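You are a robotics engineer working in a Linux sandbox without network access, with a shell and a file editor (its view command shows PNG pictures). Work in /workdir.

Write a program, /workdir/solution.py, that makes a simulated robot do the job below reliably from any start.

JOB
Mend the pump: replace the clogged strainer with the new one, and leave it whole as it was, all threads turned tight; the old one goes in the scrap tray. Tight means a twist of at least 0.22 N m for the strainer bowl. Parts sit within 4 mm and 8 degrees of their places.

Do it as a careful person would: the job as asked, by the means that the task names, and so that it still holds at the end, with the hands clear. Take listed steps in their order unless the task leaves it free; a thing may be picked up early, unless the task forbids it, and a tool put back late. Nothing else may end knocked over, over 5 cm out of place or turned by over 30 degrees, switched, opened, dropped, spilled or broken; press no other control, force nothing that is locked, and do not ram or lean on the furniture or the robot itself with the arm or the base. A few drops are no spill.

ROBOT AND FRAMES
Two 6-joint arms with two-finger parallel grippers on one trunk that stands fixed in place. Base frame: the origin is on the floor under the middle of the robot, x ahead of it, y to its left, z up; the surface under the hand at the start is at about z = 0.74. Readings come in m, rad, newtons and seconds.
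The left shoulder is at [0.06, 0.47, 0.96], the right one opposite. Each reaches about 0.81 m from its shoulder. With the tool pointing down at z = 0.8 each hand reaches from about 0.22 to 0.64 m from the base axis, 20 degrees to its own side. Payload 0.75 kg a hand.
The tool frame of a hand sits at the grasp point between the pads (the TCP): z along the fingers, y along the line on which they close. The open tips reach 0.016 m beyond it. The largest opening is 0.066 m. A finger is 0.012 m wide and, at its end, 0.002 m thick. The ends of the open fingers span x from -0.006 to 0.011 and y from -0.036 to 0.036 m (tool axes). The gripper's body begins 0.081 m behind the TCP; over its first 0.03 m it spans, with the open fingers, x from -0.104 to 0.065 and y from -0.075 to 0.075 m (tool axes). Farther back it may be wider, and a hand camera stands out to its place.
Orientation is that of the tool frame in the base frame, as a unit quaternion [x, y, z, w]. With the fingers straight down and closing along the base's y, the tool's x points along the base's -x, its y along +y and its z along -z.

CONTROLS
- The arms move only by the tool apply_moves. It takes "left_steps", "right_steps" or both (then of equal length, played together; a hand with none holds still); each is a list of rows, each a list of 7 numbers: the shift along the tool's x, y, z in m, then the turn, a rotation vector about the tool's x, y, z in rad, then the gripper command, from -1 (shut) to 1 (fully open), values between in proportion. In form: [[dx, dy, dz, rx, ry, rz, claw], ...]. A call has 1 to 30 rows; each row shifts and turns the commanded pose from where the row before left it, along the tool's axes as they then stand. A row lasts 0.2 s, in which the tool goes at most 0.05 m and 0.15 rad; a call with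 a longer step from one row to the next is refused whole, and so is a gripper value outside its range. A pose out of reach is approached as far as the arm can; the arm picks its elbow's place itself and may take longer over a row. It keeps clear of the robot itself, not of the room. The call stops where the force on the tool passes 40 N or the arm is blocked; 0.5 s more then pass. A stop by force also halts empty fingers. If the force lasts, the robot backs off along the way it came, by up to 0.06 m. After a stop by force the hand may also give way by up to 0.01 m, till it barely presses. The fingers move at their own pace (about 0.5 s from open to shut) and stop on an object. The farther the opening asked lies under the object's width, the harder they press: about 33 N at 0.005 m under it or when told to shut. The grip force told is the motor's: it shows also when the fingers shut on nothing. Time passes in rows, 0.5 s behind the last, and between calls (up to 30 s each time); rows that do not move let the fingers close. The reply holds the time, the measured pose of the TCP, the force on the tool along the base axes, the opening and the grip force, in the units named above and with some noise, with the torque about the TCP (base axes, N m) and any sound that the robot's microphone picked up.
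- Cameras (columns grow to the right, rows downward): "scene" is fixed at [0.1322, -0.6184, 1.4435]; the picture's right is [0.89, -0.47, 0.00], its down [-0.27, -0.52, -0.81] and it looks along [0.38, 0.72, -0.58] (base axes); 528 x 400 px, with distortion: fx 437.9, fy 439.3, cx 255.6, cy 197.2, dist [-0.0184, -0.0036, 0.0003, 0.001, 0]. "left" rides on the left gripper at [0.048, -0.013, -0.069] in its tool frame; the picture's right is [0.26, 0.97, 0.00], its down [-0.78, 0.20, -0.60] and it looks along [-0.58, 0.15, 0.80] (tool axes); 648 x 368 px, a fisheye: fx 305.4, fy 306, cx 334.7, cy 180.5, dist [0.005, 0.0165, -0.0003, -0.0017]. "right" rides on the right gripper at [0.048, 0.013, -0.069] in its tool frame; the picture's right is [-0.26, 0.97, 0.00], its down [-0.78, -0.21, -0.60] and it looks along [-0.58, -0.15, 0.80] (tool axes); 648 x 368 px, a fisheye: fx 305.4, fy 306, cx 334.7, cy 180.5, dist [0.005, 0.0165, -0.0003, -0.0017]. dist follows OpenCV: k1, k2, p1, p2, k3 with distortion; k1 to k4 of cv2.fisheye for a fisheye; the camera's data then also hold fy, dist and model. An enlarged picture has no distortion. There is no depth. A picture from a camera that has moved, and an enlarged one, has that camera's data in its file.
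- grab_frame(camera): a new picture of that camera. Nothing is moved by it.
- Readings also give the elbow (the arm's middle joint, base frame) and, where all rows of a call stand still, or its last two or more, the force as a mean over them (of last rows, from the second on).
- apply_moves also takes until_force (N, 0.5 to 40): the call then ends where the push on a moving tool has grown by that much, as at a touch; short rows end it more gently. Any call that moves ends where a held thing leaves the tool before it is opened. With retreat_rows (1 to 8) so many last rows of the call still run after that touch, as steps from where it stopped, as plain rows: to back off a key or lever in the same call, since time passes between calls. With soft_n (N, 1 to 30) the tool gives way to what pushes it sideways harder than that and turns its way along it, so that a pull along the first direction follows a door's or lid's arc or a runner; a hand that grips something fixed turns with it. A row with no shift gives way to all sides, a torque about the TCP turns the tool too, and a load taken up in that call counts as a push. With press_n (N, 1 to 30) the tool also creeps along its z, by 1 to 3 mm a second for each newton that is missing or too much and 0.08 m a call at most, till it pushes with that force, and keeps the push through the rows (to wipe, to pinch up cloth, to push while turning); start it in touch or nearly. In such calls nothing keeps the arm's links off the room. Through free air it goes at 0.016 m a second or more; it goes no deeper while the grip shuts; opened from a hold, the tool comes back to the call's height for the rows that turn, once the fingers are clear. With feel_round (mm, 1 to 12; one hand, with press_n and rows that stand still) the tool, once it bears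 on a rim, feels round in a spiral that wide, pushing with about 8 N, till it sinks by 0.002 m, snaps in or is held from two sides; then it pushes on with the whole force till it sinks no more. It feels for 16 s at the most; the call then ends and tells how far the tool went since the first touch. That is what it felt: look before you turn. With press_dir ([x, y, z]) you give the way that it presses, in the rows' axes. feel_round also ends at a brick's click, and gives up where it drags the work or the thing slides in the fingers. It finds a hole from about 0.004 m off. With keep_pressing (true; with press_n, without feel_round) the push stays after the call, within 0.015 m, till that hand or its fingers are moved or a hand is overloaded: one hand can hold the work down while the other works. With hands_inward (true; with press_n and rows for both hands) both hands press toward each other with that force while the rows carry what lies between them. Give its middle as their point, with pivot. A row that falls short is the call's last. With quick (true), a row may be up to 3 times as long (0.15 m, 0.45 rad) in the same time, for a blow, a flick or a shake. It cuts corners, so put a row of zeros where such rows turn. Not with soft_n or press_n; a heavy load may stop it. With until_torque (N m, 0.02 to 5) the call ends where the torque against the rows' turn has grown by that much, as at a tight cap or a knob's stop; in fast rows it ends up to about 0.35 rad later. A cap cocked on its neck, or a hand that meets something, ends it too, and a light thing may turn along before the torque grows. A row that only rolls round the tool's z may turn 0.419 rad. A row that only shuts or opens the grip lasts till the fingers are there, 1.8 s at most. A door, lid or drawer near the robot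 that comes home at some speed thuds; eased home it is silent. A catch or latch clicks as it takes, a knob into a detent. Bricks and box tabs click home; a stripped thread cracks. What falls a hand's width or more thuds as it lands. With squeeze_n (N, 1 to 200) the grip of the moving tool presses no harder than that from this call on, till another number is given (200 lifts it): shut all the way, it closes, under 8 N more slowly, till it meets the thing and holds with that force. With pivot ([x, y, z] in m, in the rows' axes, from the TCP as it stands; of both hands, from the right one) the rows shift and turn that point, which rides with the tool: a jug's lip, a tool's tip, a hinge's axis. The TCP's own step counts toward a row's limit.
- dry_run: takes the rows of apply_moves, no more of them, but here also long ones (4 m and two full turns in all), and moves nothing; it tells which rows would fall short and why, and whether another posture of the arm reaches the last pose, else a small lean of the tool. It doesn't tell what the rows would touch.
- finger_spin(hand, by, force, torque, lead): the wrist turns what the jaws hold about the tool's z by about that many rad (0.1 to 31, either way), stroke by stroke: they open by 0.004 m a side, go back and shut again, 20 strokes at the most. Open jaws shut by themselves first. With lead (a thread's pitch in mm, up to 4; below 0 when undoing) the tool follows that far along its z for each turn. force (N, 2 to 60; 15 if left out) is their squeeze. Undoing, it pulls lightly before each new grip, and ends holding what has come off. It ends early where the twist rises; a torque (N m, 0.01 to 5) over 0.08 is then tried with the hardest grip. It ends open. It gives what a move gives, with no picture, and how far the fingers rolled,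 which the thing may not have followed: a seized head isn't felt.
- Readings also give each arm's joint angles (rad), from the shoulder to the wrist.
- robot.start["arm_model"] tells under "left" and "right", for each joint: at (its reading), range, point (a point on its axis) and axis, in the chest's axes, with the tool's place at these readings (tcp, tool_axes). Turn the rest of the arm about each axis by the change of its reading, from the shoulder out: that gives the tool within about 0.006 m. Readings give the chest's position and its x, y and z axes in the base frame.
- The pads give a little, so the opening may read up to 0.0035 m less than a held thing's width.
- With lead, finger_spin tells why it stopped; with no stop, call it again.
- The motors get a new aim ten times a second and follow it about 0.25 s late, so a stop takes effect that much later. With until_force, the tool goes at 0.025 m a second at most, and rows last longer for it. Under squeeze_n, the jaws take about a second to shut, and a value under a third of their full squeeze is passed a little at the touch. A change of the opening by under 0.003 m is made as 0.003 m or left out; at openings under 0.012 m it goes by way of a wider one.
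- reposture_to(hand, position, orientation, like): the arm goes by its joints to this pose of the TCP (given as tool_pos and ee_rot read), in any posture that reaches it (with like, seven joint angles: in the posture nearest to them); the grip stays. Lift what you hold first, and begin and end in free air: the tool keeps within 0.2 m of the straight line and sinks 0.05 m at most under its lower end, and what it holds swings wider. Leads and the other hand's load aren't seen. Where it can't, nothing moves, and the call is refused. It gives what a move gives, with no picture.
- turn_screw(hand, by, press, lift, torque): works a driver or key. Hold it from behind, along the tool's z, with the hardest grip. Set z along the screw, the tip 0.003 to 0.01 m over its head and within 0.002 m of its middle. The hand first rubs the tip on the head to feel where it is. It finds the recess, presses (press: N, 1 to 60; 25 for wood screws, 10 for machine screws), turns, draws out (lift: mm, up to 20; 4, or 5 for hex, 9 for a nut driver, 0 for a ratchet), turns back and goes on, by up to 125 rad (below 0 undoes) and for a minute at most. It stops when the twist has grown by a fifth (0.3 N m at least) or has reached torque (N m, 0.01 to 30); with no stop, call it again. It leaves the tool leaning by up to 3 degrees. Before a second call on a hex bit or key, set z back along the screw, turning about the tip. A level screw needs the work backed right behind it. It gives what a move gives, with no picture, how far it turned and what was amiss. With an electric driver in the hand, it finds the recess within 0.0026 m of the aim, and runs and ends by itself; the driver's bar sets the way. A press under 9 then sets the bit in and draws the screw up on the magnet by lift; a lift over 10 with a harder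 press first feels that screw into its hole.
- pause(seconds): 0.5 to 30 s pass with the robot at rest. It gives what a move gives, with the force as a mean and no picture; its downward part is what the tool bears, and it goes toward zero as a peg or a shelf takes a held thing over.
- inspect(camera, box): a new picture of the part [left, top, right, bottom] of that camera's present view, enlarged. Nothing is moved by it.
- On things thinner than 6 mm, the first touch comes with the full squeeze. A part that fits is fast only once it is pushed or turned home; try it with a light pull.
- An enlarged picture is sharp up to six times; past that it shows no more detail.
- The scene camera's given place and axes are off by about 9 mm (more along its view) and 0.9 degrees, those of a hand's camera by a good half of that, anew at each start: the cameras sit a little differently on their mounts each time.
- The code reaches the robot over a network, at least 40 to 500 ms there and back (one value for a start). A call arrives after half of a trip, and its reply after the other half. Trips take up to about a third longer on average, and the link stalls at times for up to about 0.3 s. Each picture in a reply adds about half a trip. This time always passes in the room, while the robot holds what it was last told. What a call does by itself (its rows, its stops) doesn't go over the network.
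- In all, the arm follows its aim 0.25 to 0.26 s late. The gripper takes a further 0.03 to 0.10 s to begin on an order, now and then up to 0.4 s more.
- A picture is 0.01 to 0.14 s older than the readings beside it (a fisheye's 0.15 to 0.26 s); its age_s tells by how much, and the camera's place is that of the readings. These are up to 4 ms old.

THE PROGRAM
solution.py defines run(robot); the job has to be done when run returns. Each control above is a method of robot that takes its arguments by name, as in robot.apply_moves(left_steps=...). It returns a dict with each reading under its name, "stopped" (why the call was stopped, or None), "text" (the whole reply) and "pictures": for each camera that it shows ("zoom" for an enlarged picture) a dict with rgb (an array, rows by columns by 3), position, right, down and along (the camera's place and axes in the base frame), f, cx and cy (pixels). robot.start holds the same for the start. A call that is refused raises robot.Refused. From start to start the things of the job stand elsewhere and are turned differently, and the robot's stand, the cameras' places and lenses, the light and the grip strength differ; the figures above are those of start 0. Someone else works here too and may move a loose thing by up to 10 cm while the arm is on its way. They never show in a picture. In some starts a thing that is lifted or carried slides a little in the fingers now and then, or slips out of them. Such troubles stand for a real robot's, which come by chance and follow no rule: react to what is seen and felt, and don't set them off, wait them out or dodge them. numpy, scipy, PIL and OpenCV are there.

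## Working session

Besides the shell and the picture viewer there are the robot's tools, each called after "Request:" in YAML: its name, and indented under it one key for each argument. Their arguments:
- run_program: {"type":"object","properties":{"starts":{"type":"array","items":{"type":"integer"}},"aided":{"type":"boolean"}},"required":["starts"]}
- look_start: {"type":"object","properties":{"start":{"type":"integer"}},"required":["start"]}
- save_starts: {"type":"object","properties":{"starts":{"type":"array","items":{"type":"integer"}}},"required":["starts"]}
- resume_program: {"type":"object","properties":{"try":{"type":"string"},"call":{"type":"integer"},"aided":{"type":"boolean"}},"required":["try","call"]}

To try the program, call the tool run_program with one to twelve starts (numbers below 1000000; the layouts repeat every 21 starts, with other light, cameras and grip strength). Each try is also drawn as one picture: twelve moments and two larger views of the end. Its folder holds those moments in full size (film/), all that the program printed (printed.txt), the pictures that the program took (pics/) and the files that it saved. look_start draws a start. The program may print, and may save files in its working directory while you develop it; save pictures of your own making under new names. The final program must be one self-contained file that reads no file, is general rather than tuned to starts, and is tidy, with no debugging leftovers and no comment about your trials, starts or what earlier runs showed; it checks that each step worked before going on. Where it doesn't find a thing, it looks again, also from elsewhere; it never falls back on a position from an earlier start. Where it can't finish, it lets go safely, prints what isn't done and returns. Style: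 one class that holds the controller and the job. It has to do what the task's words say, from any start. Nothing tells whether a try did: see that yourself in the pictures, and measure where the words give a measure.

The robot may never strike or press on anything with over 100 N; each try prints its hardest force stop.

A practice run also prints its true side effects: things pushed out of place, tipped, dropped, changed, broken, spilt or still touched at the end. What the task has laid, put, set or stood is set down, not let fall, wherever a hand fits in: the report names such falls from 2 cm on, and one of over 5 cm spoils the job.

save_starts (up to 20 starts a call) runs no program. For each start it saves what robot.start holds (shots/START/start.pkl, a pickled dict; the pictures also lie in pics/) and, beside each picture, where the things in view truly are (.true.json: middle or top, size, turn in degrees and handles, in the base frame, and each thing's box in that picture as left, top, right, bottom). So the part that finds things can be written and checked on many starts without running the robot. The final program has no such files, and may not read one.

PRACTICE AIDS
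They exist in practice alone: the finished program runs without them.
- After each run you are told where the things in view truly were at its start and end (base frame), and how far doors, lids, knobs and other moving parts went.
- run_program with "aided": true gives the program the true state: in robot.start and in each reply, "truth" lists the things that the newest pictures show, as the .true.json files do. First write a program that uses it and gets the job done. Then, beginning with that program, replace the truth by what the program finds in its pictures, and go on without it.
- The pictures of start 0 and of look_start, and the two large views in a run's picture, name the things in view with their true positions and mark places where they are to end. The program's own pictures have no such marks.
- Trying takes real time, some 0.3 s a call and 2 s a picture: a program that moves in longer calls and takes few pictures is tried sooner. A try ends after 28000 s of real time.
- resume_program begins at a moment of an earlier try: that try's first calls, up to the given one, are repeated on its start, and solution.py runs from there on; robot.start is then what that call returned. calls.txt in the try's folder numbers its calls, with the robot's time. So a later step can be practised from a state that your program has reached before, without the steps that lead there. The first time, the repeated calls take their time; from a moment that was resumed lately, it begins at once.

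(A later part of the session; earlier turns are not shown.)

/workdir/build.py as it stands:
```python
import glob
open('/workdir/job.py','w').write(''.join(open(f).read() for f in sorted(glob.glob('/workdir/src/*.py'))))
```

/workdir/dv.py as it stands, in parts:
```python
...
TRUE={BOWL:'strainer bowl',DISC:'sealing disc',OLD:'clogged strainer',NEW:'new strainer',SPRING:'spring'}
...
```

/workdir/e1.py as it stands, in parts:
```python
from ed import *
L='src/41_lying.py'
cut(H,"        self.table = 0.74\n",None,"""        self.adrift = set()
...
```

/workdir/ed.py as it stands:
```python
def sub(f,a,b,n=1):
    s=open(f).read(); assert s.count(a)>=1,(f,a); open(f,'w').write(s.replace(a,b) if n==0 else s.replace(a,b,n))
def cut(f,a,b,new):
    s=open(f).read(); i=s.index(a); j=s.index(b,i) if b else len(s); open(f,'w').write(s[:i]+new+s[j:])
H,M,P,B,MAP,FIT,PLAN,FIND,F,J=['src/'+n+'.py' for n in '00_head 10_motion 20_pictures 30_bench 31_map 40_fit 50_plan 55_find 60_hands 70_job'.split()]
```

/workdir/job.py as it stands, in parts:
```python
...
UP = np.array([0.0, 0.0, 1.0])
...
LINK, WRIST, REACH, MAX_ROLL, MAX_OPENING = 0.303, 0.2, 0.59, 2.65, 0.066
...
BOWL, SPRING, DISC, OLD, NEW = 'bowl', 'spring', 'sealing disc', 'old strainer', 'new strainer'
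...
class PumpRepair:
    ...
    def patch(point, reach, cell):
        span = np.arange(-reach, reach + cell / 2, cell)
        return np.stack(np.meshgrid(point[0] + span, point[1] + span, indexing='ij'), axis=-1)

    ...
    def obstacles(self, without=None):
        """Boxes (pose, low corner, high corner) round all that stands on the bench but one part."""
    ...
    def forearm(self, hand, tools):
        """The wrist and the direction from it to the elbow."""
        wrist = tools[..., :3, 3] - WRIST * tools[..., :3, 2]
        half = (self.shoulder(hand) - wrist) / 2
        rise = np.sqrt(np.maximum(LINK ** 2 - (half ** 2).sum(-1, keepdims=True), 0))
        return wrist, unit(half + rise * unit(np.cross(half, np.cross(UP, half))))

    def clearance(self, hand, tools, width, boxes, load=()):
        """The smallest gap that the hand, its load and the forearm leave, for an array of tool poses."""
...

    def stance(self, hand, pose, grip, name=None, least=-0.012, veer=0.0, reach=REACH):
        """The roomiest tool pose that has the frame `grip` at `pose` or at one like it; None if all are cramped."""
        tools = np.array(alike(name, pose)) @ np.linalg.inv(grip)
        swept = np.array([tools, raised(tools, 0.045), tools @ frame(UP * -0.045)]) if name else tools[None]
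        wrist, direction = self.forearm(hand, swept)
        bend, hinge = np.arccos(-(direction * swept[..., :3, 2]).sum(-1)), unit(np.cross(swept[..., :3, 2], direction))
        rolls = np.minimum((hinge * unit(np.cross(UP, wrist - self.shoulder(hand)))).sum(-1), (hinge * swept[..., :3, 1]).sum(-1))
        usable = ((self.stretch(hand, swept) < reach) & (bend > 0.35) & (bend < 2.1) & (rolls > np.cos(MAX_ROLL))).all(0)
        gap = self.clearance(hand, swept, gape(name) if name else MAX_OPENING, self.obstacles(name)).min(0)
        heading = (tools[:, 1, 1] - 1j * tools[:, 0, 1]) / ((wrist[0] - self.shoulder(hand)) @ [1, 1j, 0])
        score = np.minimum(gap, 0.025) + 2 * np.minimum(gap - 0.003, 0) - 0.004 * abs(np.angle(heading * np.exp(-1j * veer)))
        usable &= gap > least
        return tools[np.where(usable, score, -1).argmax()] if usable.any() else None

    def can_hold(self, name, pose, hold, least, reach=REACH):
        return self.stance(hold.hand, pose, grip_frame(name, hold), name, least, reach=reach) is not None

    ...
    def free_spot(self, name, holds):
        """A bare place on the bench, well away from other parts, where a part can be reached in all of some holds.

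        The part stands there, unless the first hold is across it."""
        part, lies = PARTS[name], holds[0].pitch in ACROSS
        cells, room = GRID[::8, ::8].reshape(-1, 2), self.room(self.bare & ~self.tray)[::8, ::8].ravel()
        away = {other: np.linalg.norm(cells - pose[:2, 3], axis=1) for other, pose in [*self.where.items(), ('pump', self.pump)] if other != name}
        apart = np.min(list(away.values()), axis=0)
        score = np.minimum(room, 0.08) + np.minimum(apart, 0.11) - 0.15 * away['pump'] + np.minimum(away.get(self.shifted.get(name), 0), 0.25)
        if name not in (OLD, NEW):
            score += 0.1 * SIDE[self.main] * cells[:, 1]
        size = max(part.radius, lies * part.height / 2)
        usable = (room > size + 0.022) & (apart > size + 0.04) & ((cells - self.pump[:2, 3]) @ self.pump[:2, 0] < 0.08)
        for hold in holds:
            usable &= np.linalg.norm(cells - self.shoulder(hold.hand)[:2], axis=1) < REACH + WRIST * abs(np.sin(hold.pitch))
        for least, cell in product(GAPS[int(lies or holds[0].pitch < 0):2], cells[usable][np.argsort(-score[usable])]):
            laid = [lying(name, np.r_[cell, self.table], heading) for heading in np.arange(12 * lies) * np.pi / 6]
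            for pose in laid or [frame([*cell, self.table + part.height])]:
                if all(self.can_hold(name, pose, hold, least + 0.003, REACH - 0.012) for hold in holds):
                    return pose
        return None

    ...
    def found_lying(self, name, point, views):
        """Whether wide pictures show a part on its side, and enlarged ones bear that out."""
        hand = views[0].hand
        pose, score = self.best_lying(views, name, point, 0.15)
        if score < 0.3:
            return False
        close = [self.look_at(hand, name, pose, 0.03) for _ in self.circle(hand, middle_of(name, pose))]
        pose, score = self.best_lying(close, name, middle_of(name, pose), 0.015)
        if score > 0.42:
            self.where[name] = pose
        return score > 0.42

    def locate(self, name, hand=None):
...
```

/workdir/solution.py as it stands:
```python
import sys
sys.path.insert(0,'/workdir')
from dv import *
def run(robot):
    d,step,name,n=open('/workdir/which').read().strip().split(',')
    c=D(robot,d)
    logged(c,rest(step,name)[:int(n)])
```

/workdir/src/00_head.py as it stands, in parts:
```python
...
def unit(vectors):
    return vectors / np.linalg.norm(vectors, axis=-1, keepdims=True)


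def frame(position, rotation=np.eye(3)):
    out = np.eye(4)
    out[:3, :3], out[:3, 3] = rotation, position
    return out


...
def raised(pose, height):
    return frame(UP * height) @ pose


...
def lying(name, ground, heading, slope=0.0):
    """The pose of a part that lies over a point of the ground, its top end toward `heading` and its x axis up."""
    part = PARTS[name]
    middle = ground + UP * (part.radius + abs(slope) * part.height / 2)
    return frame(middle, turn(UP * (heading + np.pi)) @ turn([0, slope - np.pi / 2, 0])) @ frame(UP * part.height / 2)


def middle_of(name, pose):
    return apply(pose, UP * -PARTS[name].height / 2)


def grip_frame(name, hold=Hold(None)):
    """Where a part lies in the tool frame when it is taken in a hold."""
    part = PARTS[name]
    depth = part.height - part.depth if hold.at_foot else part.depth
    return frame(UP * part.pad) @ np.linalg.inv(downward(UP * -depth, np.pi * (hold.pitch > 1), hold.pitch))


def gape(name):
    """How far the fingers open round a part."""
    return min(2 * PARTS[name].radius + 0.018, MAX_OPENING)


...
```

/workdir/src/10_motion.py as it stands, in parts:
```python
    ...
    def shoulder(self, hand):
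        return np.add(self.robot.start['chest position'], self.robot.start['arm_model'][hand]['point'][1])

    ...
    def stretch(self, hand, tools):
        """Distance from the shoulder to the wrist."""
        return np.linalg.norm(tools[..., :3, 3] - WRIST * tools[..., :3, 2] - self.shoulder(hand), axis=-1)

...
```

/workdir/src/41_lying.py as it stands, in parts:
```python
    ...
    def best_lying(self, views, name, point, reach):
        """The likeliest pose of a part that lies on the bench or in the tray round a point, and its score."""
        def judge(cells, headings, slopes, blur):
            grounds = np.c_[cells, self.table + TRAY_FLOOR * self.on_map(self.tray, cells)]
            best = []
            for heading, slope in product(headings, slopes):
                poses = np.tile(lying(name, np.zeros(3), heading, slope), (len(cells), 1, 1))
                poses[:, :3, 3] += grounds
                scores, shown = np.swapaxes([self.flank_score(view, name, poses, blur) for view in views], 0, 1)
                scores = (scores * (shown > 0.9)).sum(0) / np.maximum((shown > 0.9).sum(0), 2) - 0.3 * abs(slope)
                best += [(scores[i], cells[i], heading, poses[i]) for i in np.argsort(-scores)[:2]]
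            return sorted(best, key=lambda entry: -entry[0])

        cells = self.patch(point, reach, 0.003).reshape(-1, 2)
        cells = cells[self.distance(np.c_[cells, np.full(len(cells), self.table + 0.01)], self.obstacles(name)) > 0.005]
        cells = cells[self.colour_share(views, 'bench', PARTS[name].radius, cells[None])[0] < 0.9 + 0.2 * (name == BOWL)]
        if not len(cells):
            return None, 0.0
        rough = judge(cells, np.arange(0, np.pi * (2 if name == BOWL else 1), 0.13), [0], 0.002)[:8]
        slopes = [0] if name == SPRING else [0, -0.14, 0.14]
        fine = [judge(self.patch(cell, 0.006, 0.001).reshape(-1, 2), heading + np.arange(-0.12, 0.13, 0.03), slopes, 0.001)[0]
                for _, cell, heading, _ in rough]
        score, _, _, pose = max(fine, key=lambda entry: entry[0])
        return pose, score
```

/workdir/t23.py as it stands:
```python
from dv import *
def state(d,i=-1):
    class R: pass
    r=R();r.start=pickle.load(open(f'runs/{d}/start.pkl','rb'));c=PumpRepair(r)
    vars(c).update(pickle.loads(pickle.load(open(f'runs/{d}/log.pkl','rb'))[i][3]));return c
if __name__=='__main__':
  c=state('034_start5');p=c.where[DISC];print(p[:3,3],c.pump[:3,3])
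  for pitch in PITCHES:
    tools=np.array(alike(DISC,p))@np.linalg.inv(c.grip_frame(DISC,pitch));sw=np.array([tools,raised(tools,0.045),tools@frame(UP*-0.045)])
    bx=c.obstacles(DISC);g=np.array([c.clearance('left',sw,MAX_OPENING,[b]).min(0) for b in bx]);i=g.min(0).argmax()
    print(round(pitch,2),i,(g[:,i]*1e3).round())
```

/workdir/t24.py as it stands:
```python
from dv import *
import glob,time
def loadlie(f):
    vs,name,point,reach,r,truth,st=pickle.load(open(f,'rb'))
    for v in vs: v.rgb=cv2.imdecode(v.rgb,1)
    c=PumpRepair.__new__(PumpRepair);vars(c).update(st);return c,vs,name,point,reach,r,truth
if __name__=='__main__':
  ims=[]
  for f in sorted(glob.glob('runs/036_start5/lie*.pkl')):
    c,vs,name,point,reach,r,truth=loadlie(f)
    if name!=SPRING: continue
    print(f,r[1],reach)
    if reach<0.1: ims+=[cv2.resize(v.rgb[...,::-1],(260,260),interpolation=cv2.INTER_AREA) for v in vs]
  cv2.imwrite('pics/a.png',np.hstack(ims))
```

```bash
cd /workdir && cat > e3.py <<'E'
from ed import *
L='src/41_lying.py'
sub(PLAN,"least=-0.012, veer=0.0, reach=REACH):","least=-0.012, veer=0.0, spare=0.0):")
sub(PLAN,'''at one like it; None if all are cramped."""''','''at one like it; None if all are cramped.

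        With `spare`, an angle, the joints keep that far off their limits, and the reach and the gap have a margin to match."""''')
sub(PLAN,"usable = ((self.stretch(hand, swept) < reach) & (bend > 0.35) & (bend < 2.1) & (rolls > np.cos(MAX_ROLL))).all(0)",
"""usable = (self.stretch(hand, swept) < REACH - 0.1 * spare) & (bend > 0.35 + spare) & (bend < 2.1 - spare)
        usable = (usable & (rolls > np.cos(MAX_ROLL - spare))).all(0)""")
sub(PLAN,"usable &= gap > least\n","usable &= gap > least + 0.025 * spare\n")
sub(PLAN,"def can_hold(self, name, pose, hold, least, reach=REACH):","def can_hold(self, name, pose, hold, least, spare=0.0):")
sub(PLAN,"name, least, reach=reach)","name, least, spare=spare)")
sub(PLAN,"hold, least + 0.003, REACH - 0.012)","hold, least, spare=0.12)")
sub(H,"middle = ground + UP * (part.radius + abs(slope) * part.height / 2)","middle = ground + UP * (part.radius * np.cos(slope) + part.height / 2 * abs(np.sin(slope)))")
sub(L,"""        rough = judge(cells, np.arange(0, np.pi * (2 if name == BOWL else 1), 0.13), [0], 0.002)[:8]
        slopes = [0] if name == SPRING else [0, -0.14, 0.14]
        fine = [judge(self.patch(cell, 0.006, 0.001).reshape(-1, 2), heading + np.arange(-0.12, 0.13, 0.03), slopes, 0.001)[0]
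                for _, cell, heading, _ in rough]
        score, _, _, pose = max(fine, key=lambda entry: entry[0])
""","""        rough = judge(cells, np.arange(0, np.pi * (2 if name == BOWL else 1), 0.13), [0, -0.42, 0.42] if name == BOWL else [0], 0.002)[:8]
        nods = np.array([0] if name == SPRING else [0, -0.07, 0.07, -0.14, 0.14])
        fine = [judge(self.patch(cell, 0.006, 0.001).reshape(-1, 2), heading + np.arange(-0.12, 0.13, 0.03), slope + nods, 0.001)[0]
                for _, cell, heading, slope, _ in rough]
        score, *_, pose = max(fine, key=lambda entry: entry[0])
""")
sub(L,"best += [(scores[i], cells[i], heading, poses[i])","best += [(scores[i], cells[i], heading, slope, poses[i])")
sub(L,"- 0.3 * abs(slope)","- 0.3 * min(abs(slope), 0.14)")
E
python3 e3.py && python3 build.py && cat > t35.py <<'E'
from t24 import *
for f in sys.argv[1:]:
    c,vs,name,point,reach,r,truth=loadlie(f);t=truth.get(TRUE[name]);t0=time.time()
    p,s=c.best_lying(vs,name,point,reach)
    print(f[5:],name,reach,f'old {r[1]:.2f} new {s:.2f}',p is not None and (middle_of(name,p)*1e3,round(np.degrees(np.arctan2(p[1,2],p[0,2]))),round(np.degrees(np.arccos(p[2,2])))),t and (t['centre'],t['tilt']),f'{time.time()-t0:.1f}s')
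E
python3 t35.py runs/047_start8/lie1{63,72}.pkl runs/047_start10/lie3{53,62}.pkl $(ls runs/047_start11/lie4*.pkl | head -3) runs/047_start9/lie55*.pkl runs/047_start9/lie56*.pkl
```

```text
047_start8/lie163.pkl bowl 0.15 old 0.36 new 0.60 (array([447.56, 218.65, 789.58]), 4, 66) ([0.453, 0.218, 0.791], 64) 66.5s
047_start8/lie172.pkl bowl 0.015 old 0.31 new 0.59 (array([446.56, 218.65, 792.85]), 4, 62) ([0.453, 0.218, 0.791], 64) 6.2s
047_start10/lie353.pkl bowl 0.15 old 0.34 new 0.61 (array([322.06, 292.51, 795.87]), -15, 58) ([0.325, 0.292, 0.795], 59) 39.5s
047_start10/lie362.pkl bowl 0.015 old 0.26 new 0.61 (array([322.06, 292.51, 795.87]), -14, 58) ([0.325, 0.292, 0.795], 59) 6.5s
047_start11/lie486.pkl bowl 0.15 old 0.51 new 0.68 (array([ 391.49, -398.27,  786.07]), -32, 110) ([0.4, -0.399, 0.785], 109) 86.5s
047_start11/lie495.pkl bowl 0.015 old 0.50 new 0.75 (array([ 392.49, -399.27,  786.07]), -32, 110) ([0.4, -0.399, 0.785], 109) 7.7s
047_start9/lie552.pkl bowl 0.15 old 0.81 new 0.81 (array([377.98, 468.92, 765.5 ]), 92, 90) ([0.383, 0.47, 0.766], 90) 93.3s
047_start9/lie561.pkl bowl 0.015 old 0.80 new 0.80 (array([377.98, 469.92, 765.5 ]), 92, 90) ([0.383, 0.47, 0.766], 90) 7.7s
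```

```bash
cd /workdir && cat > e3.py <<'E'
from ed import *
L='src/41_lying.py'
sub(L,"cells = self.patch(point, reach, 0.003).reshape(-1, 2)","cells = self.patch(point, reach, 0.004 if name == BOWL else 0.003).reshape(-1, 2)")
sub(L,"""        rough = judge(cells, np.arange(0, np.pi * (2 if name == BOWL else 1), 0.13), [0, -0.42, 0.42] if name == BOWL else [0], 0.002)[:8]
        nods = np.array([0] if name == SPRING else [0, -0.07, 0.07, -0.14, 0.14])
""","""        slopes, nods = ([0], np.zeros(1)) if name in (SPRING, DISC) else ([0, -0.42, 0.42], np.linspace(-0.14, 0.14, 5))
        rough = judge(cells, np.arange(0, np.pi * (2 if name == BOWL else 1), 0.13), slopes, 0.002)[:8]
""")
sub(L,"that lies on the bench or in the tray round a point","that lies or leans on the bench or in the tray round a point")
E
python3 e3.py && python3 build.py && python3 t35.py runs/047_start8/lie163.pkl runs/047_start10/lie353.pkl runs/047_start11/lie486.pkl runs/047_start11/lie31*.pkl runs/047_start11/lie32*.pkl $(ls runs/043_start*/lie*.pkl | awk 'NR%9==1' | head -8) 2>&1 | cut -c1-190
```

```text
047_start8/lie163.pkl bowl 0.15 old 0.36 new 0.60 (array([447.56, 218.65, 789.58]), 4, 66) ([0.453, 0.218, 0.791], 64) 37.8s
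047_start10/lie353.pkl bowl 0.15 old 0.34 new 0.61 (array([322.06, 292.51, 795.87]), -15, 58) ([0.325, 0.292, 0.795], 59) 24.2s
047_start11/lie486.pkl bowl 0.15 old 0.51 new 0.68 (array([ 391.49, -398.27,  786.07]), -32, 110) ([0.4, -0.399, 0.785], 109) 47.6s
047_start11/lie312.pkl new strainer 0.15 old 0.79 new 0.79 (array([ 497.65, -192.45,  755.  ]), 56, 90) ([0.506, -0.193, 0.754], 90) 17.6s
047_start11/lie321.pkl new strainer 0.015 old 0.84 new 0.84 (array([ 498.65, -192.45,  755.  ]), 54, 90) ([0.506, -0.193, 0.754], 90) 4.3s
043_start0/lie325.pkl new strainer 0.15 old 0.72 new 0.72 (array([469.72, -18.96, 755.  ]), 26, 90) ([0.468, -0.016, 0.755], 90) 24.8s
043_start2/lie389.pkl spring 0.15 old 0.27 new 0.26 (array([519.9 , 427.34, 751.8 ]), 19, 90) ([0.428, 1.494, 0.012], 90) 8.3s
043_start2/lie487.pkl spring 0.15 old 0.29 new 0.28 (array([517.9 , 193.34, 751.8 ]), 90, 90) ([0.428, 1.494, 0.012], 90) 4.2s
043_start2/lie579.pkl spring 0.015 old 0.24 new 0.24 (array([346.9 , 269.34, 751.8 ]), 47, 90) ([0.428, 1.494, 0.012], 90) 1.0s
043_start2/lie673.pkl spring 0.15 old 0.41 new 0.39 (array([ 475.9 , -167.66,  755.8 ]), 136, 90) ([0.428, 1.494, 0.012], 90) 7.4s
043_start2/lie773.pkl spring 0.15 old 0.30 new 0.29 (array([514.9 , 192.34, 751.8 ]), 96, 90) ([0.428, 1.494, 0.012], 90) 3.9s
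043_start3/lie471.pkl spring 0.15 old 0.43 new 0.43 (array([363. , 395. , 751.8]), 163, 90) ([0.364, 0.393, 0.752], 90) 7.6s
043_start4/lie423.pkl bowl 0.015 old 0.43 new 0.43 (array([309.8 , 232.21, 765.5 ]), 164, 90) ([0.419, 0.2, 0.774], 82) 4.9s
```

```bash
cd /workdir && for s in 8 10; do grep -n -m3 "recover\|INJECT drop bowl\|locate bowl" runs/047_start$s/log.txt | tail -3; grep -A3 "INJECT drop bowl" runs/047_start$s/log.txt; done; grep -B3 -A1 -m1 "pick bowl Hold(hand='left', pitch=-1.57" runs/047_start9/log.txt | cut -c1-100; grep "refit bowl" runs/047_start9/log.txt | head -2
```

```text
9:  INJECT drop bowl [0.428, 0.207, 0.963]
12:[153] t=426 recover 
13:[154] t=427 locate bowl
  INJECT drop bowl [0.428, 0.207, 0.963]
  !! call 151 t=422.7 apply_moves heard: thud
Setback: the bowl slipped out of the fingers.
[153] t=426 recover 
68:[325] t=742 locate bowl left
73:  INJECT drop bowl [0.259, 0.291, 0.905]
76:[342] t=776 recover 
  INJECT drop bowl [0.259, 0.291, 0.905]
  !! call 340 t=773.3 apply_moves heard: thud
Setback: the bowl slipped out of the fingers.
[342] t=776 recover 
    top bowl [397.29 222.   869.  ] 0.35 n=3
    lying bowl 0.81 [388.29 344.   765.5 ] head 61 ([0.394, 0.345, 0.766], 152.0, 90)
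    lying bowl 0.76 [388.29 345.   765.5 ] head 61 ([0.394, 0.345, 0.766], 152.0, 90)
[520] t=1284 pick bowl Hold(hand='left', pitch=-1.57, at_foot=True)
    fit#37 bowl q=0.86 c=0.00 d=[ 2.1  1.4 -0.1] [-0.   0.2] true[ 26.4  55.9 -35.4] tilt 90
[502] t=1225 refit bowl
[737] t=1891 refit bowl
```

```bash
cd /workdir && cat > e3.py <<'E'
from ed import *
sub(FIND,"""        if score > 0.42:
            self.where[name] = pose
        return score > 0.42
""","""        found = score > (0.42 if name == SPRING else 0.48)
        if found:
            self.where[name] = pose
        return found
""")
E
python3 e3.py && python3 build.py && echo "047_start10,refit,bowl,2" > which
```

```text
(no output)
```

Request:
resume_program:
  try: "047_start10"
  call: 342
  aided: true

```text
start 10: the program ran to its end; ended at 1401 s after 174 calls; force stops 0; side effects: none; picture: runs/051_start10/film.png
truly, at the start (base frame, m): new strainer middle [0.278, 0.182, 0.775], turned -89.0 degrees; sealing disc middle [0.368, 0.226, 0.885], turned -45.0 degrees; strainer bowl middle [0.368, 0.226, 0.86], turned -45.0 degrees; clogged strainer middle [0.368, 0.226, 0.844], turned -45.0 degrees; scrap top [0.485, 0.003, 0.744], turned -40.0 degrees; paint feed pump middle [0.341, 0.362, 0.835], turned -45.0 degrees
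truly, at the end (base frame, m): new strainer middle [0.368, 0.226, 0.844], turned -12.0 degrees; sealing disc middle [0.368, 0.226, 0.885], turned -46.0 degrees; spring middle [0.368, 0.226, 0.903], turned -66.0 degrees; strainer bowl middle [0.325, 0.292, 0.795], turned 16.0 degrees; clogged strainer middle [0.477, 0.016, 0.779], turned -57.0 degrees; scrap top [0.485, 0.003, 0.744], turned -40.0 degrees; paint feed pump middle [0.341, 0.362, 0.835], turned -45.0 degrees
resume 776.0 776.0 recover 
Setback: neither hand can reach the bowl.
Setback: neither hand can reach the bowl.
Setback: neither hand can reach the bowl.
Setback: neither hand can reach the bowl.
Setback: neither hand can reach the bowl.
Setback: neither hand can reach the bowl.
Setback: neither hand can reach the bowl.
Setback: neither hand can reach the bowl.
Not done: refit (bowl), tighten (bowl).
```

```bash
cd /workdir && cut -c1-150 runs/051_start10/log.txt | head -60; echo "047_start8,set_aside,bowl,10" > which
```

```text
[342] t=776 recover 
[344] t=779 locate bowl
    top bowl [136.06 422.51 869.  ] 0.39 n=2
    top bowl [149.06 366.51 869.  ] 0.38 n=3
    lying bowl 0.63 [322.06 292.51 792.85] head -14 ([0.325, 0.292, 0.795], 16.0, 59)
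    lying bowl 0.62 [322.06 292.51 795.87] head -14 ([0.325, 0.292, 0.795], 16.0, 59)
[362] t=838 refit bowl
[362] t=838 locate bowl None
    top bowl [367.06 270.51 869.  ] 0.38 n=1
    top bowl [367.06 270.51 869.  ] 0.36 n=2
    top bowl [365.06 271.51 869.  ] 0.35 n=3
    lying bowl 0.57 [323.06 292.51 795.87] head -14 ([0.325, 0.292, 0.795], 16.0, 59)
    lying bowl 0.62 [322.06 292.51 795.87] head -14 ([0.325, 0.292, 0.795], 16.0, 59)
Setback: neither hand can reach the bowl.
[380] t=911 recover 
[381] t=918 refit bowl
[381] t=918 locate bowl None
    top bowl [357.06 279.51 869.  ] 0.35 n=1
    top bowl [365.06 270.51 869.  ] 0.34 n=2
    top bowl [365.06 270.51 869.  ] 0.29 n=3
    lying bowl 0.58 [323.06 291.51 795.87] head -14 ([0.325, 0.292, 0.795], 16.0, 59)
    lying bowl 0.60 [323.06 292.51 795.87] head -14 ([0.325, 0.292, 0.795], 16.0, 59)
Setback: neither hand can reach the bowl.
[399] t=976 recover 
[400] t=982 refit bowl
[400] t=982 locate bowl None
    top bowl [367.06 272.51 869.  ] 0.37 n=1
    top bowl [308.06 292.51 869.  ] 0.34 n=2
    top bowl [380.06 265.51 869.  ] 0.31 n=3
    lying bowl 0.55 [323.06 291.51 795.87] head -14 ([0.325, 0.292, 0.795], 16.0, 59)
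    lying bowl 0.58 [323.06 292.51 795.87] head -14 ([0.325, 0.292, 0.795], 16.0, 59)
Setback: neither hand can reach the bowl.
[418] t=1042 recover 
[419] t=1048 refit bowl
[419] t=1048 locate bowl None
    top bowl [367.06 267.51 869.  ] 0.41 n=1
    top bowl [367.06 267.51 869.  ] 0.39 n=2
    top bowl [367.06 268.51 869.  ] 0.34 n=3
    lying bowl 0.57 [322.06 291.51 795.87] head -15 ([0.325, 0.292, 0.795], 16.0, 59)
    lying bowl 0.62 [322.06 292.51 795.87] head -14 ([0.325, 0.292, 0.795], 16.0, 59)
Setback: neither hand can reach the bowl.
[437] t=1112 recover 
[438] t=1118 refit bowl
[438] t=1118 locate bowl None
    top bowl [363.06 271.51 869.  ] 0.36 n=1
    top bowl [365.06 270.51 869.  ] 0.36 n=2
    top bowl [366.06 270.51 869.  ] 0.30 n=3
    lying bowl 0.58 [323.06 291.51 795.87] head -14 ([0.325, 0.292, 0.795], 16.0, 59)
    lying bowl 0.61 [323.06 292.51 795.87] head -14 ([0.325, 0.292, 0.795], 16.0, 59)
Setback: neither hand can reach the bowl.
[456] t=1176 recover 
[457] t=1182 refit bowl
[457] t=1182 locate bowl None
    top bowl [367.06 272.51 869.  ] 0.37 n=1
    top bowl [356.06 281.51 869.  ] 0.33 n=2
    top bowl [380.06 264.51 869.  ] 0.31 n=3
    lying bowl 0.56 [323.06 291.51 795.87] head -14 ([0.325, 0.292, 0.795], 16.0, 59)
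    lying bowl 0.59 [323.06 292.51 795.87] head -14 ([0.325, 0.292, 0.795], 16.0, 59)
Setback: neither hand can reach the bowl.
[475] t=1244 recover 
```

Request:
resume_program:
  try: "047_start8"
  call: 153
  aided: true

```text
start 8: the program ran to its end; ended at 1517 s after 421 calls; force stops 0; side effects: none; picture: runs/052_start8/film.png
truly, at the start (base frame, m): new strainer middle [0.456, 0.084, 0.775], turned 35.0 degrees; sealing disc middle [0.509, 0.156, 0.885], turned -45.0 degrees; strainer bowl middle [0.509, 0.156, 0.86], turned -45.0 degrees; clogged strainer middle [0.509, 0.156, 0.844], turned -45.0 degrees; scrap top [0.637, -0.122, 0.744], turned -12.0 degrees; paint feed pump middle [0.482, 0.291, 0.835], turned -45.0 degrees
truly, at the end (base frame, m): new strainer middle [0.51, 0.155, 0.844], turned 1.0 degrees; sealing disc middle [0.51, 0.155, 0.885], turned -24.0 degrees; strainer bowl middle [0.509, 0.156, 0.86], turned 75.0 degrees; clogged strainer middle [0.611, -0.138, 0.779], turned -100.0 degrees; scrap top [0.637, -0.122, 0.744], turned -12.0 degrees; paint feed pump middle [0.482, 0.291, 0.835], turned -45.0 degrees
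resume 425.6 425.6 recover 
The bowl is tight with 0.46 N m and stands 0.9 mm over its seat.
The pump is mended and the old strainer is in the scrap tray.
```

```bash
cd /workdir && cat > t34.py <<'E'
from t23 import *
c=state(sys.argv[1],int(sys.argv[2]));name=BOWL;p=c.where[name];print(p[:3,3],middle_of(name,p),p[:3,2],c.pump[:3,3])
for hand in ['left']:
  for way in [(SLANT,False),*product(ACROSS,(False,True))]:
        tools=np.array([p])@np.linalg.inv(grip_frame(BOWL,Hold(hand,*way)))
        swept=np.array([tools,raised(tools,0.045),tools@frame(UP*-0.045)])
        wrist,direction=c.forearm(hand,swept)
        bend,hinge=np.arccos(-(direction*swept[...,:3,2]).sum(-1)),unit(np.cross(swept[...,:3,2],direction))
        print(hand,way,'z',tools[0,:3,2],'str %.2f'%c.stretch(hand,swept).max(),'bend',bend.ravel(),'roll %.2f %.2f'%(np.arccos((hinge*unit(np.cross(UP,wrist-c.shoulder(hand)))).sum(-1)).max(),np.arccos((hinge*swept[...,:3,1]).sum(-1)).max()),'gap',np.array([c.clearance(hand,swept,gape(BOWL),[b]).min()*1e3 for b in c.obstacles(BOWL)[:7]]).round())
E
python3 t34.py 051_start10 3
```

```text
[0.26 0.29 0.87] [0.26 0.29 0.8 ] [-0.  0.  1.] [0.37 0.23 0.74]
left (-0.75, False) z [-0.64  0.23 -0.73] str 0.43 bend [1.56 1.68 1.7 ] roll 0.17 0.21 gap [ 29.  55.  66.  -9.   2. 119. -27.]
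left (-1.57, False) z [-0.94  0.34 -0.  ] str 0.51 bend [2.21 2.28 2.35] roll 0.29 0.20 gap [ 10. -37. -37. -39. -28.  10. -33.]
left (-1.57, True) z [-0.94  0.34 -0.  ] str 0.54 bend [2.1  2.13 2.26] roll 0.26 0.17 gap [-95. -95. -95. -95. -95. -95. -95.]
left (1.57, False) z [-0.94  0.34 -0.  ] str 0.51 bend [2.21 2.28 2.35] roll 0.29 2.98 gap [ 28. -23. -12. -39. -28.  41. -32.]
left (1.57, True) z [-0.94  0.34 -0.  ] str 0.54 bend [2.1  2.13 2.26] roll 0.26 3.01 gap [-64. -64. -64. -64. -64. -64. -64.]
left (-1.1, False) z [-0.84  0.3  -0.45] str 0.47 bend [1.85 1.96 2.  ] roll 0.22 0.19 gap [ 28.   7.  18. -23. -21.  71. -33.]
left (-1.1, True) z [-0.84  0.3  -0.45] str 0.48 bend [1.66 1.73 1.81] roll 0.21 0.14 gap [-34. -37. -37. -36. -34. -34. -36.]
left (1.1, False) z [-0.84  0.3  -0.45] str 0.47 bend [1.85 1.96 2.  ] roll 0.22 2.98 gap [ 30.  22.  33. -23. -21.  86. -25.]
left (1.1, True) z [-0.84  0.3  -0.45] str 0.48 bend [1.66 1.73 1.81] roll 0.21 3.02 gap [-19. -28. -28. -36. -21. -19. -36.]
left (-2.04, False) z [-0.84  0.31  0.45] str 0.52 bend [2.5  2.55 2.62] roll 0.38 0.24 gap [-54. -54. -54. -54. -54. -54. -54.]
left (-2.04, True) z [-0.84  0.31  0.45] str 0.57 bend [2.47 2.47 2.65] roll 0.40 0.26 gap [-159. -159. -159. -159. -159. -159. -159.]
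left (2.04, False) z [-0.84  0.31  0.45] str 0.52 bend [2.5  2.55 2.62] roll 0.38 2.96 gap [-36. -50. -44. -41. -36. -36. -36.]
left (2.04, True) z [-0.84  0.31  0.45] str 0.57 bend [2.47 2.47 2.65] roll 0.40 2.98 gap [-141. -141. -141. -141. -141. -141. -141.]
```

```bash
cd /workdir && python3 t34.py 051_start10 -1
```

```text
[0.38 0.28 0.83] [0.32 0.29 0.8 ] [ 0.82 -0.2   0.53] [0.37 0.23 0.74]
left (-0.75, False) z [-0.25  0.06 -0.97] str 0.43 bend [1.14 1.26 1.28] roll 0.08 2.91 gap [102.  11.  22. -28. -28. 102. -25.]
left (-1.57, False) z [ 0.51 -0.13 -0.85] str 0.27 bend [0.23 0.33 0.32] roll 1.33 2.03 gap [  9.  14.  25. -23.  -3.  99.  -7.]
left (-1.57, True) z [ 0.51 -0.13 -0.85] str 0.18 bend [0.42 0.32 0.37] roll 2.26 0.90 gap [-37.  44.  43.  24.  44.  44.  44.]
left (1.57, False) z [ 0.51 -0.13 -0.85] str 0.27 bend [0.23 0.33 0.32] roll 1.33 1.69 gap [ 40.  11.  22. -23.  -3.  98.  -6.]
left (1.57, True) z [ 0.51 -0.13 -0.85] str 0.18 bend [0.42 0.32 0.37] roll 2.26 2.87 gap [-28.  43.  43.  25.  43.  43.  43.]
left (-1.1, False) z [ 0.09 -0.02 -1.  ] str 0.36 bend [0.71 0.85 0.85] roll 0.04 2.79 gap [ 70.  11.  22. -25. -26. 102. -21.]
left (-1.1, True) z [ 0.09 -0.02 -1.  ] str 0.26 bend [0.39 0.57 0.57] roll 0.10 2.65 gap [-21.  39.  43.   1.  21.  46.  30.]
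left (1.1, False) z [ 0.09 -0.02 -1.  ] str 0.36 bend [0.71 0.85 0.85] roll 0.04 0.36 gap [ 84.  11.  22. -25. -26. 102. -21.]
left (1.1, True) z [ 0.09 -0.02 -1.  ] str 0.26 bend [0.39 0.57 0.57] roll 0.10 0.52 gap [-11.  41.  44.  -3.  17.  46.   5.]
left (-2.04, False) z [ 0.83 -0.21 -0.52] str 0.20 bend [0.88 0.71 0.86] roll 2.50 0.33 gap [-37.  17.  28. -18.   1.  47.  -7.]
left (-2.04, True) z [ 0.83 -0.21 -0.52] str 0.16 bend [1.23 1.08 1.15] roll 2.32 0.29 gap [-45.  -9.  -9.  -9.  -9.  -9.  -9.]
left (2.04, False) z [ 0.83 -0.21 -0.52] str 0.20 bend [0.88 0.71 0.86] roll 2.50 3.01 gap [  1.  14.  25. -17.   2.  60.  -7.]
left (2.04, True) z [ 0.83 -0.21 -0.52] str 0.16 bend [1.23 1.08 1.15] roll 2.32 3.07 gap [-45.   4.   4.   4.   4.   4.   4.]
```

```bash
cd /workdir && echo "047_start9,refit,bowl,2" > which; cat dev_all.py
```

```text
import sys,io,contextlib
sys.path.insert(0,'/workdir')
from dv import *
def run(robot):
    out=open('log.txt','w')
    with contextlib.redirect_stdout(out):
        c=D(robot)
        try: c.run()
        except Exception: traceback.print_exc(file=sys.stdout)
        print('END',c.todo)
    out.close()
    print(''.join(l[:170] for l in open('log.txt') if l.startswith(('  !!','Setb','The bowl','END','Run','Not','BUG')) or 'Error' in l)[-900:])
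```

Request:
resume_program:
  try: "047_start9"
  call: 502
  aided: true

```text
start 9: the program ran to its end; ended at 1753 s after 193 calls; force stops 0; side effects: none; picture: runs/053_start9/film.png
truly, at the start (base frame, m): new strainer middle [0.36, -0.03, 0.775], turned -42.0 degrees; sealing disc middle [0.42, 0.2, 0.885], turned -90.0 degrees; strainer bowl middle [0.42, 0.2, 0.86], turned -90.0 degrees; clogged strainer middle [0.42, 0.2, 0.844], turned -90.0 degrees; scrap top [0.426, -0.199, 0.744], turned -87.0 degrees; paint feed pump middle [0.497, 0.315, 0.835], turned -90.0 degrees; scrap tray middle [0.426, -0.199, 0.755], turned -87.0 degrees
truly, at the end (base frame, m): new strainer middle [0.421, 0.2, 0.844], turned -20.0 degrees; sealing disc middle [0.42, 0.2, 0.885], turned 105.0 degrees; strainer bowl middle [0.42, 0.2, 0.86], turned -27.0 degrees; clogged strainer middle [0.426, -0.208, 0.779], turned -139.0 degrees; scrap top [0.426, -0.199, 0.744], turned -87.0 degrees; paint feed pump middle [0.497, 0.315, 0.835], turned -90.0 degrees
resume 1225.0 1225.1 locate bowl left
The bowl is tight with 0.45 N m and stands 0.5 mm over its seat.
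The pump is mended and the old strainer is in the scrap tray.
```

```bash
cd /workdir && python3 build.py && cp dev_all.py solution.py
```

```text
(no output)
```

Request:
run_program:
  starts: [13,34,55,25,26,27,28,29,30,31,32,33]
  aided: true

```text
start 13: the program ran to its end; ended at 1108 s after 462 calls; force stops 0; side effects: none; picture: runs/054_start13/film.png
truly, at the start (base frame, m): new strainer middle [0.51, 0.038, 0.775], turned -177.0 degrees; sealing disc middle [0.42, 0.3, 0.885], turned -90.0 degrees; strainer bowl middle [0.42, 0.3, 0.86], turned -90.0 degrees; clogged strainer middle [0.42, 0.3, 0.844], turned -90.0 degrees; scrap top [0.349, -0.077, 0.744], turned -60.0 degrees; paint feed pump middle [0.497, 0.415, 0.835], turned -90.0 degrees
truly, at the end (base frame, m): new strainer middle [0.421, 0.3, 0.844], turned -162.0 degrees; sealing disc middle [0.421, 0.299, 0.885], turned -94.0 degrees; strainer bowl middle [0.42, 0.3, 0.86], turned 6.0 degrees; clogged strainer middle [0.325, -0.049, 0.779], turned -125.0 degrees; scrap top [0.349, -0.077, 0.744], turned -60.0 degrees; paint feed pump middle [0.497, 0.415, 0.835], turned -90.0 degrees
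  !! call 144 t=405.3 apply_moves stopped in row 11 (left hand): the held thing left the tool; the commanded pose is now the measured one
Setback: the bowl slipped out of the fingers.
The bowl is tight with 0.43 N m and stands -0.0 mm over its seat.
END []

start 34: the program ran to its end; ended at 1046 s after 447 calls; force stops 0; side effects: none; picture: runs/054_start34/film.png
truly, at the start (base frame, m): new strainer middle [0.51, 0.038, 0.775], turned -177.0 degrees; sealing disc middle [0.42, 0.3, 0.885], turned -90.0 degrees; strainer bowl middle [0.42, 0.3, 0.86], turned -90.0 degrees; clogged strainer middle [0.42, 0.3, 0.844], turned -90.0 degrees; scrap top [0.349, -0.077, 0.744], turned -60.0 degrees; scrap tray middle [0.349, -0.077, 0.755], turned -60.0 degrees; paint feed pump middle [0.497, 0.415, 0.835], turned -90.0 degrees
truly, at the end (base frame, m): new strainer middle [0.419, 0.3, 0.844], turned -162.0 degrees; sealing disc middle [0.42, 0.3, 0.885], turned -97.0 degrees; spring middle [0.42, 0.3, 0.903], turned -93.0 degrees; strainer bowl middle [0.42, 0.3, 0.86], turned -16.0 degrees; clogged strainer middle [0.327, -0.048, 0.779], turned -126.0 degrees; scrap top [0.349, -0.077, 0.744], turned -60.0 degrees; paint feed pump middle [0.497, 0.415, 0.835], turned -90.0 degrees
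  !! call 146 t=405.7 apply_moves stopped in row 10 (left hand): the held thing left the tool; the commanded pose is now the measured one
Setback: the bowl slipped out of the fingers.
The bowl is tight with 0.42 N m and stands -0.3 mm over its seat.
END []

start 55: the program ran to its end; ended at 1104 s after 473 calls; force stops 0; side effects: none; picture: runs/054_start55/film.png
truly, at the start (base frame, m): new strainer middle [0.51, 0.038, 0.775], turned -177.0 degrees; sealing disc middle [0.42, 0.3, 0.885], turned -90.0 degrees; strainer bowl middle [0.42, 0.3, 0.86], turned -90.0 degrees; clogged strainer middle [0.42, 0.3, 0.844], turned -90.0 degrees; scrap top [0.349, -0.077, 0.744], turned -60.0 degrees; paint feed pump middle [0.497, 0.415, 0.835], turned -90.0 degrees
truly, at the end (base frame, m): new strainer middle [0.42, 0.3, 0.844], turned -161.0 degrees; sealing disc middle [0.42, 0.3, 0.885], turned -100.0 degrees; strainer bowl middle [0.42, 0.3, 0.86], turned -34.0 degrees; clogged strainer middle [0.349, -0.082, 0.779], turned -137.0 degrees; scrap top [0.349, -0.077, 0.744], turned -60.0 degrees; paint feed pump middle [0.497, 0.415, 0.835], turned -90.0 degrees
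The bowl is tight with 0.43 N m and stands -0.1 mm over its seat.
END []

start 25: the program ran to its end; ended at 1131 s after 454 calls; force stops 0; side effects: none; picture: runs/054_start25/film.png
truly, at the start (base frame, m): new strainer middle [0.289, -0.045, 0.775], turned 31.0 degrees; sealing disc middle [0.42, 0.1, 0.885], turned -90.0 degrees; strainer bowl middle [0.42, 0.1, 0.86], turned -90.0 degrees; clogged strainer middle [0.42, 0.1, 0.844], turned -90.0 degrees; scrap top [0.5, -0.256, 0.744], turned -89.0 degrees; scrap tray middle [0.5, -0.256, 0.755], turned -89.0 degrees
truly, at the end (base frame, m): new strainer middle [0.421, 0.1, 0.844], turned 57.0 degrees; sealing disc middle [0.42, 0.1, 0.885], turned -89.0 degrees; strainer bowl middle [0.42, 0.1, 0.86], turned -16.0 degrees; clogged strainer middle [0.501, -0.255, 0.779], turned -134.0 degrees; scrap top [0.5, -0.256, 0.744], turned -89.0 degrees
The bowl is tight with 0.43 N m and stands 0.0 mm over its seat.
END []

start 26: the program ran to its end; ended at 1126 s after 460 calls; force stops 0; side effects: none; picture: runs/054_start26/film.png
truly, at the start (base frame, m): new strainer middle [0.422, 0.062, 0.775], turned -151.0 degrees; sealing disc middle [0.42, 0.2, 0.885], turned -90.0 degrees; strainer bowl middle [0.42, 0.2, 0.86], turned -90.0 degrees; clogged strainer middle [0.42, 0.2, 0.844], turned -90.0 degrees; scrap top [0.397, -0.146, 0.744], turned -100.0 degrees; paint feed pump middle [0.497, 0.315, 0.835], turned -90.0 degrees; scrap tray middle [0.397, -0.146, 0.755], turned -100.0 degrees
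truly, at the end (base frame, m): new strainer middle [0.419, 0.2, 0.844], turned -139.0 degrees; sealing disc middle [0.42, 0.2, 0.885], turned -88.0 degrees; strainer bowl middle [0.42, 0.2, 0.86], turned -26.0 degrees; clogged strainer middle [0.397, -0.142, 0.779], turned -130.0 degrees; scrap top [0.397, -0.146, 0.744], turned -100.0 degrees; paint feed pump middle [0.497, 0.315, 0.835], turned -90.0 degrees
The bowl is tight with 0.58 N m and stands 0.1 mm over its seat.
END []

start 27: the program ran to its end; ended at 1218 s after 495 calls; force stops 0; side effects: none; picture: runs/054_start27/film.png
truly, at the start (base frame, m): new strainer middle [0.487, -0.075, 0.775], turned -166.0 degrees; sealing disc middle [0.37, 0.15, 0.885], turned -90.0 degrees; spring middle [0.37, 0.15, 0.903], turned -90.0 degrees; strainer bowl middle [0.37, 0.15, 0.86], turned -90.0 degrees; clogged strainer middle [0.37, 0.15, 0.844], turned -90.0 degrees; scrap top [0.451, -0.207, 0.744], turned -71.0 degrees; paint feed pump middle [0.447, 0.265, 0.835], turned -90.0 degrees; scrap tray middle [0.451, -0.207, 0.755], turned -71.0 degrees; pump leaflet middle [0.639, -0.115, 0.873], turned -90.0 degrees
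truly, at the end (base frame, m): new strainer middle [0.37, 0.15, 0.844], turned -129.0 degrees; sealing disc middle [0.37, 0.151, 0.885], turned -147.0 degrees; spring middle [0.369, 0.151, 0.903], turned -90.0 degrees; strainer bowl middle [0.37, 0.15, 0.86], turned -27.0 degrees; clogged strainer middle [0.453, -0.214, 0.779], turned -174.0 degrees; scrap top [0.451, -0.207, 0.744], turned -71.0 degrees; paint feed pump middle [0.447, 0.265, 0.835], turned -90.0 degrees
Setback: the sealing disc is not where it should be.
The bowl is tight with 0.45 N m and stands -0.1 mm over its seat.
END []

start 28: the program ran to its end; ended at 1175 s after 453 calls; force stops 0; side effects: none; picture: runs/054_start28/film.png
truly, at the start (base frame, m): new strainer middle [0.286, 0.097, 0.775], turned 47.0 degrees; sealing disc middle [0.368, 0.156, 0.885], turned -45.0 degrees; strainer bowl middle [0.368, 0.156, 0.86], turned -45.0 degrees; clogged strainer middle [0.368, 0.156, 0.844], turned -45.0 degrees; scrap top [0.61, -0.087, 0.744], turned -71.0 degrees; paint feed pump middle [0.341, 0.291, 0.835], turned -45.0 degrees
truly, at the end (base frame, m): new strainer middle [0.368, 0.156, 0.844], turned 92.0 degrees; sealing disc middle [0.367, 0.156, 0.885], turned -50.0 degrees; strainer bowl middle [0.368, 0.156, 0.86], turned 20.0 degrees; clogged strainer middle [0.602, -0.123, 0.779], turned -61.0 degrees; scrap top [0.61, -0.087, 0.744], turned -71.0 degrees; paint feed pump middle [0.341, 0.291, 0.835], turned -45.0 degrees
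The bowl is tight with 0.43 N m and stands 0.1 mm over its seat.
END []

start 29: the program ran to its end; ended at 1171 s after 479 calls; force stops 0; side effects: none; picture: runs/054_start29/film.png
truly, at the start (base frame, m): new strainer middle [0.456, 0.084, 0.775], turned 35.0 degrees; sealing disc middle [0.509, 0.156, 0.885], turned -45.0 degrees; strainer bowl middle [0.509, 0.156, 0.86], turned -45.0 degrees; clogged strainer middle [0.509, 0.156, 0.844], turned -45.0 degrees; scrap top [0.637, -0.122, 0.744], turned -12.0 degrees; paint feed pump middle [0.482, 0.291, 0.835], turned -45.0 degrees
truly, at the end (base frame, m): new strainer middle [0.509, 0.156, 0.844], turned 2.0 degrees; sealing disc middle [0.509, 0.156, 0.885], turned -49.0 degrees; strainer bowl middle [0.509, 0.156, 0.86], turned 14.0 degrees; clogged strainer middle [0.609, -0.138, 0.779], turned -33.0 degrees; scrap top [0.637, -0.122, 0.744], turned -12.0 degrees; paint feed pump middle [0.482, 0.291, 0.835], turned -45.0 degrees
The bowl is tight with 0.42 N m and stands 0.9 mm over its seat.
END []

start 30: the program ran to its end; ended at 1293 s after 476 calls; force stops 0; side effects: none; picture: runs/054_start30/film.png
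truly, at the start (base frame, m): new strainer middle [0.36, -0.03, 0.775], turned -42.0 degrees; sealing disc middle [0.42, 0.2, 0.885], turned -90.0 degrees; strainer bowl middle [0.42, 0.2, 0.86], turned -90.0 degrees; clogged strainer middle [0.42, 0.2, 0.844], turned -90.0 degrees; scrap top [0.426, -0.199, 0.744], turned -87.0 degrees; paint feed pump middle [0.497, 0.315, 0.835], turned -90.0 degrees; scrap tray middle [0.426, -0.199, 0.755], turned -87.0 degrees
truly, at the end (base frame, m): new strainer middle [0.42, 0.201, 0.844], turned -20.0 degrees; strainer bowl middle [0.42, 0.2, 0.86], turned -22.0 degrees; clogged strainer middle [0.427, -0.206, 0.779], turned -142.0 degrees; scrap top [0.426, -0.199, 0.744], turned -87.0 degrees; paint feed pump middle [0.497, 0.315, 0.835], turned -90.0 degrees
The bowl is tight with 0.42 N m and stands -0.3 mm over its seat.
END []

start 31: the program ran to its end; ended at 1283 s after 518 calls; force stops 0; side effects: none; picture: runs/054_start31/film.png
truly, at the start (base frame, m): new strainer middle [0.278, 0.182, 0.775], turned -89.0 degrees; sealing disc middle [0.368, 0.226, 0.885], turned -45.0 degrees; strainer bowl middle [0.368, 0.226, 0.86], turned -45.0 degrees; clogged strainer middle [0.368, 0.226, 0.844], turned -45.0 degrees; scrap top [0.485, 0.003, 0.744], turned -40.0 degrees; paint feed pump middle [0.341, 0.362, 0.835], turned -45.0 degrees
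truly, at the end (base frame, m): new strainer middle [0.368, 0.227, 0.844], turned -22.0 degrees; sealing disc middle [0.368, 0.226, 0.885], turned -61.0 degrees; strainer bowl middle [0.368, 0.226, 0.86], turned 16.0 degrees; clogged strainer middle [0.473, 0.015, 0.779], turned -70.0 degrees; scrap top [0.485, 0.003, 0.744], turned -40.0 degrees; paint feed pump middle [0.341, 0.362, 0.835], turned -45.0 degrees
Setback: the new strainer did not go home on the rod.
The bowl is tight with 0.46 N m and stands -0.1 mm over its seat.
END []

start 32: the program ran to its end; ended at 1039 s after 449 calls; force stops 0; side effects: none; picture: runs/054_start32/film.png
truly, at the start (base frame, m): new strainer middle [0.432, -0.154, 0.775], turned 164.0 degrees; sealing disc middle [0.37, -0.05, 0.885], turned -90.0 degrees; strainer bowl middle [0.37, -0.05, 0.86], turned -90.0 degrees; clogged strainer middle [0.37, -0.05, 0.844], turned -90.0 degrees; scrap top [0.327, -0.365, 0.744], turned -111.0 degrees; paint feed pump middle [0.447, 0.065, 0.835], turned -90.0 degrees; scrap tray middle [0.327, -0.365, 0.755], turned -111.0 degrees; pump leaflet middle [0.628, -0.325, 0.873], turned -92.0 degrees
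truly, at the end (base frame, m): new strainer middle [0.369, -0.05, 0.844], turned -141.0 degrees; sealing disc middle [0.37, -0.051, 0.885], turned -85.0 degrees; strainer bowl middle [0.37, -0.05, 0.86], turned -19.0 degrees; clogged strainer middle [0.328, -0.366, 0.779], turned -123.0 degrees; scrap top [0.327, -0.365, 0.744], turned -111.0 degrees; scrap tray middle [0.327, -0.365, 0.755], turned -111.0 degrees
The bowl is tight with 0.43 N m and stands 0.9 mm over its seat.
END []

start 33: the program ran to its end; ended at 1199 s after 468 calls; force stops 0; side effects: none; picture: runs/054_start33/film.png
truly, at the start (base frame, m): new strainer middle [0.436, 0.014, 0.775], turned 100.0 degrees; sealing disc middle [0.47, 0.15, 0.885], turned -90.0 degrees; strainer bowl middle [0.47, 0.15, 0.86], turned -90.0 degrees; clogged strainer middle [0.47, 0.15, 0.844], turned -90.0 degrees; scrap top [0.423, -0.226, 0.744], turned -103.0 degrees; scrap tray middle [0.423, -0.226, 0.755], turned -103.0 degrees; paint feed pump middle [0.547, 0.265, 0.835], turned -90.0 degrees
truly, at the end (base frame, m): new strainer middle [0.469, 0.15, 0.844], turned 96.0 degrees; sealing disc middle [0.471, 0.15, 0.885], turned -86.0 degrees; strainer bowl middle [0.47, 0.15, 0.86], turned -20.0 degrees; clogged strainer middle [0.418, -0.233, 0.779], turned -139.0 degrees; scrap top [0.423, -0.226, 0.744], turned -103.0 degrees
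The bowl is tight with 0.47 N m and stands 1.0 mm over its seat.
END []
```

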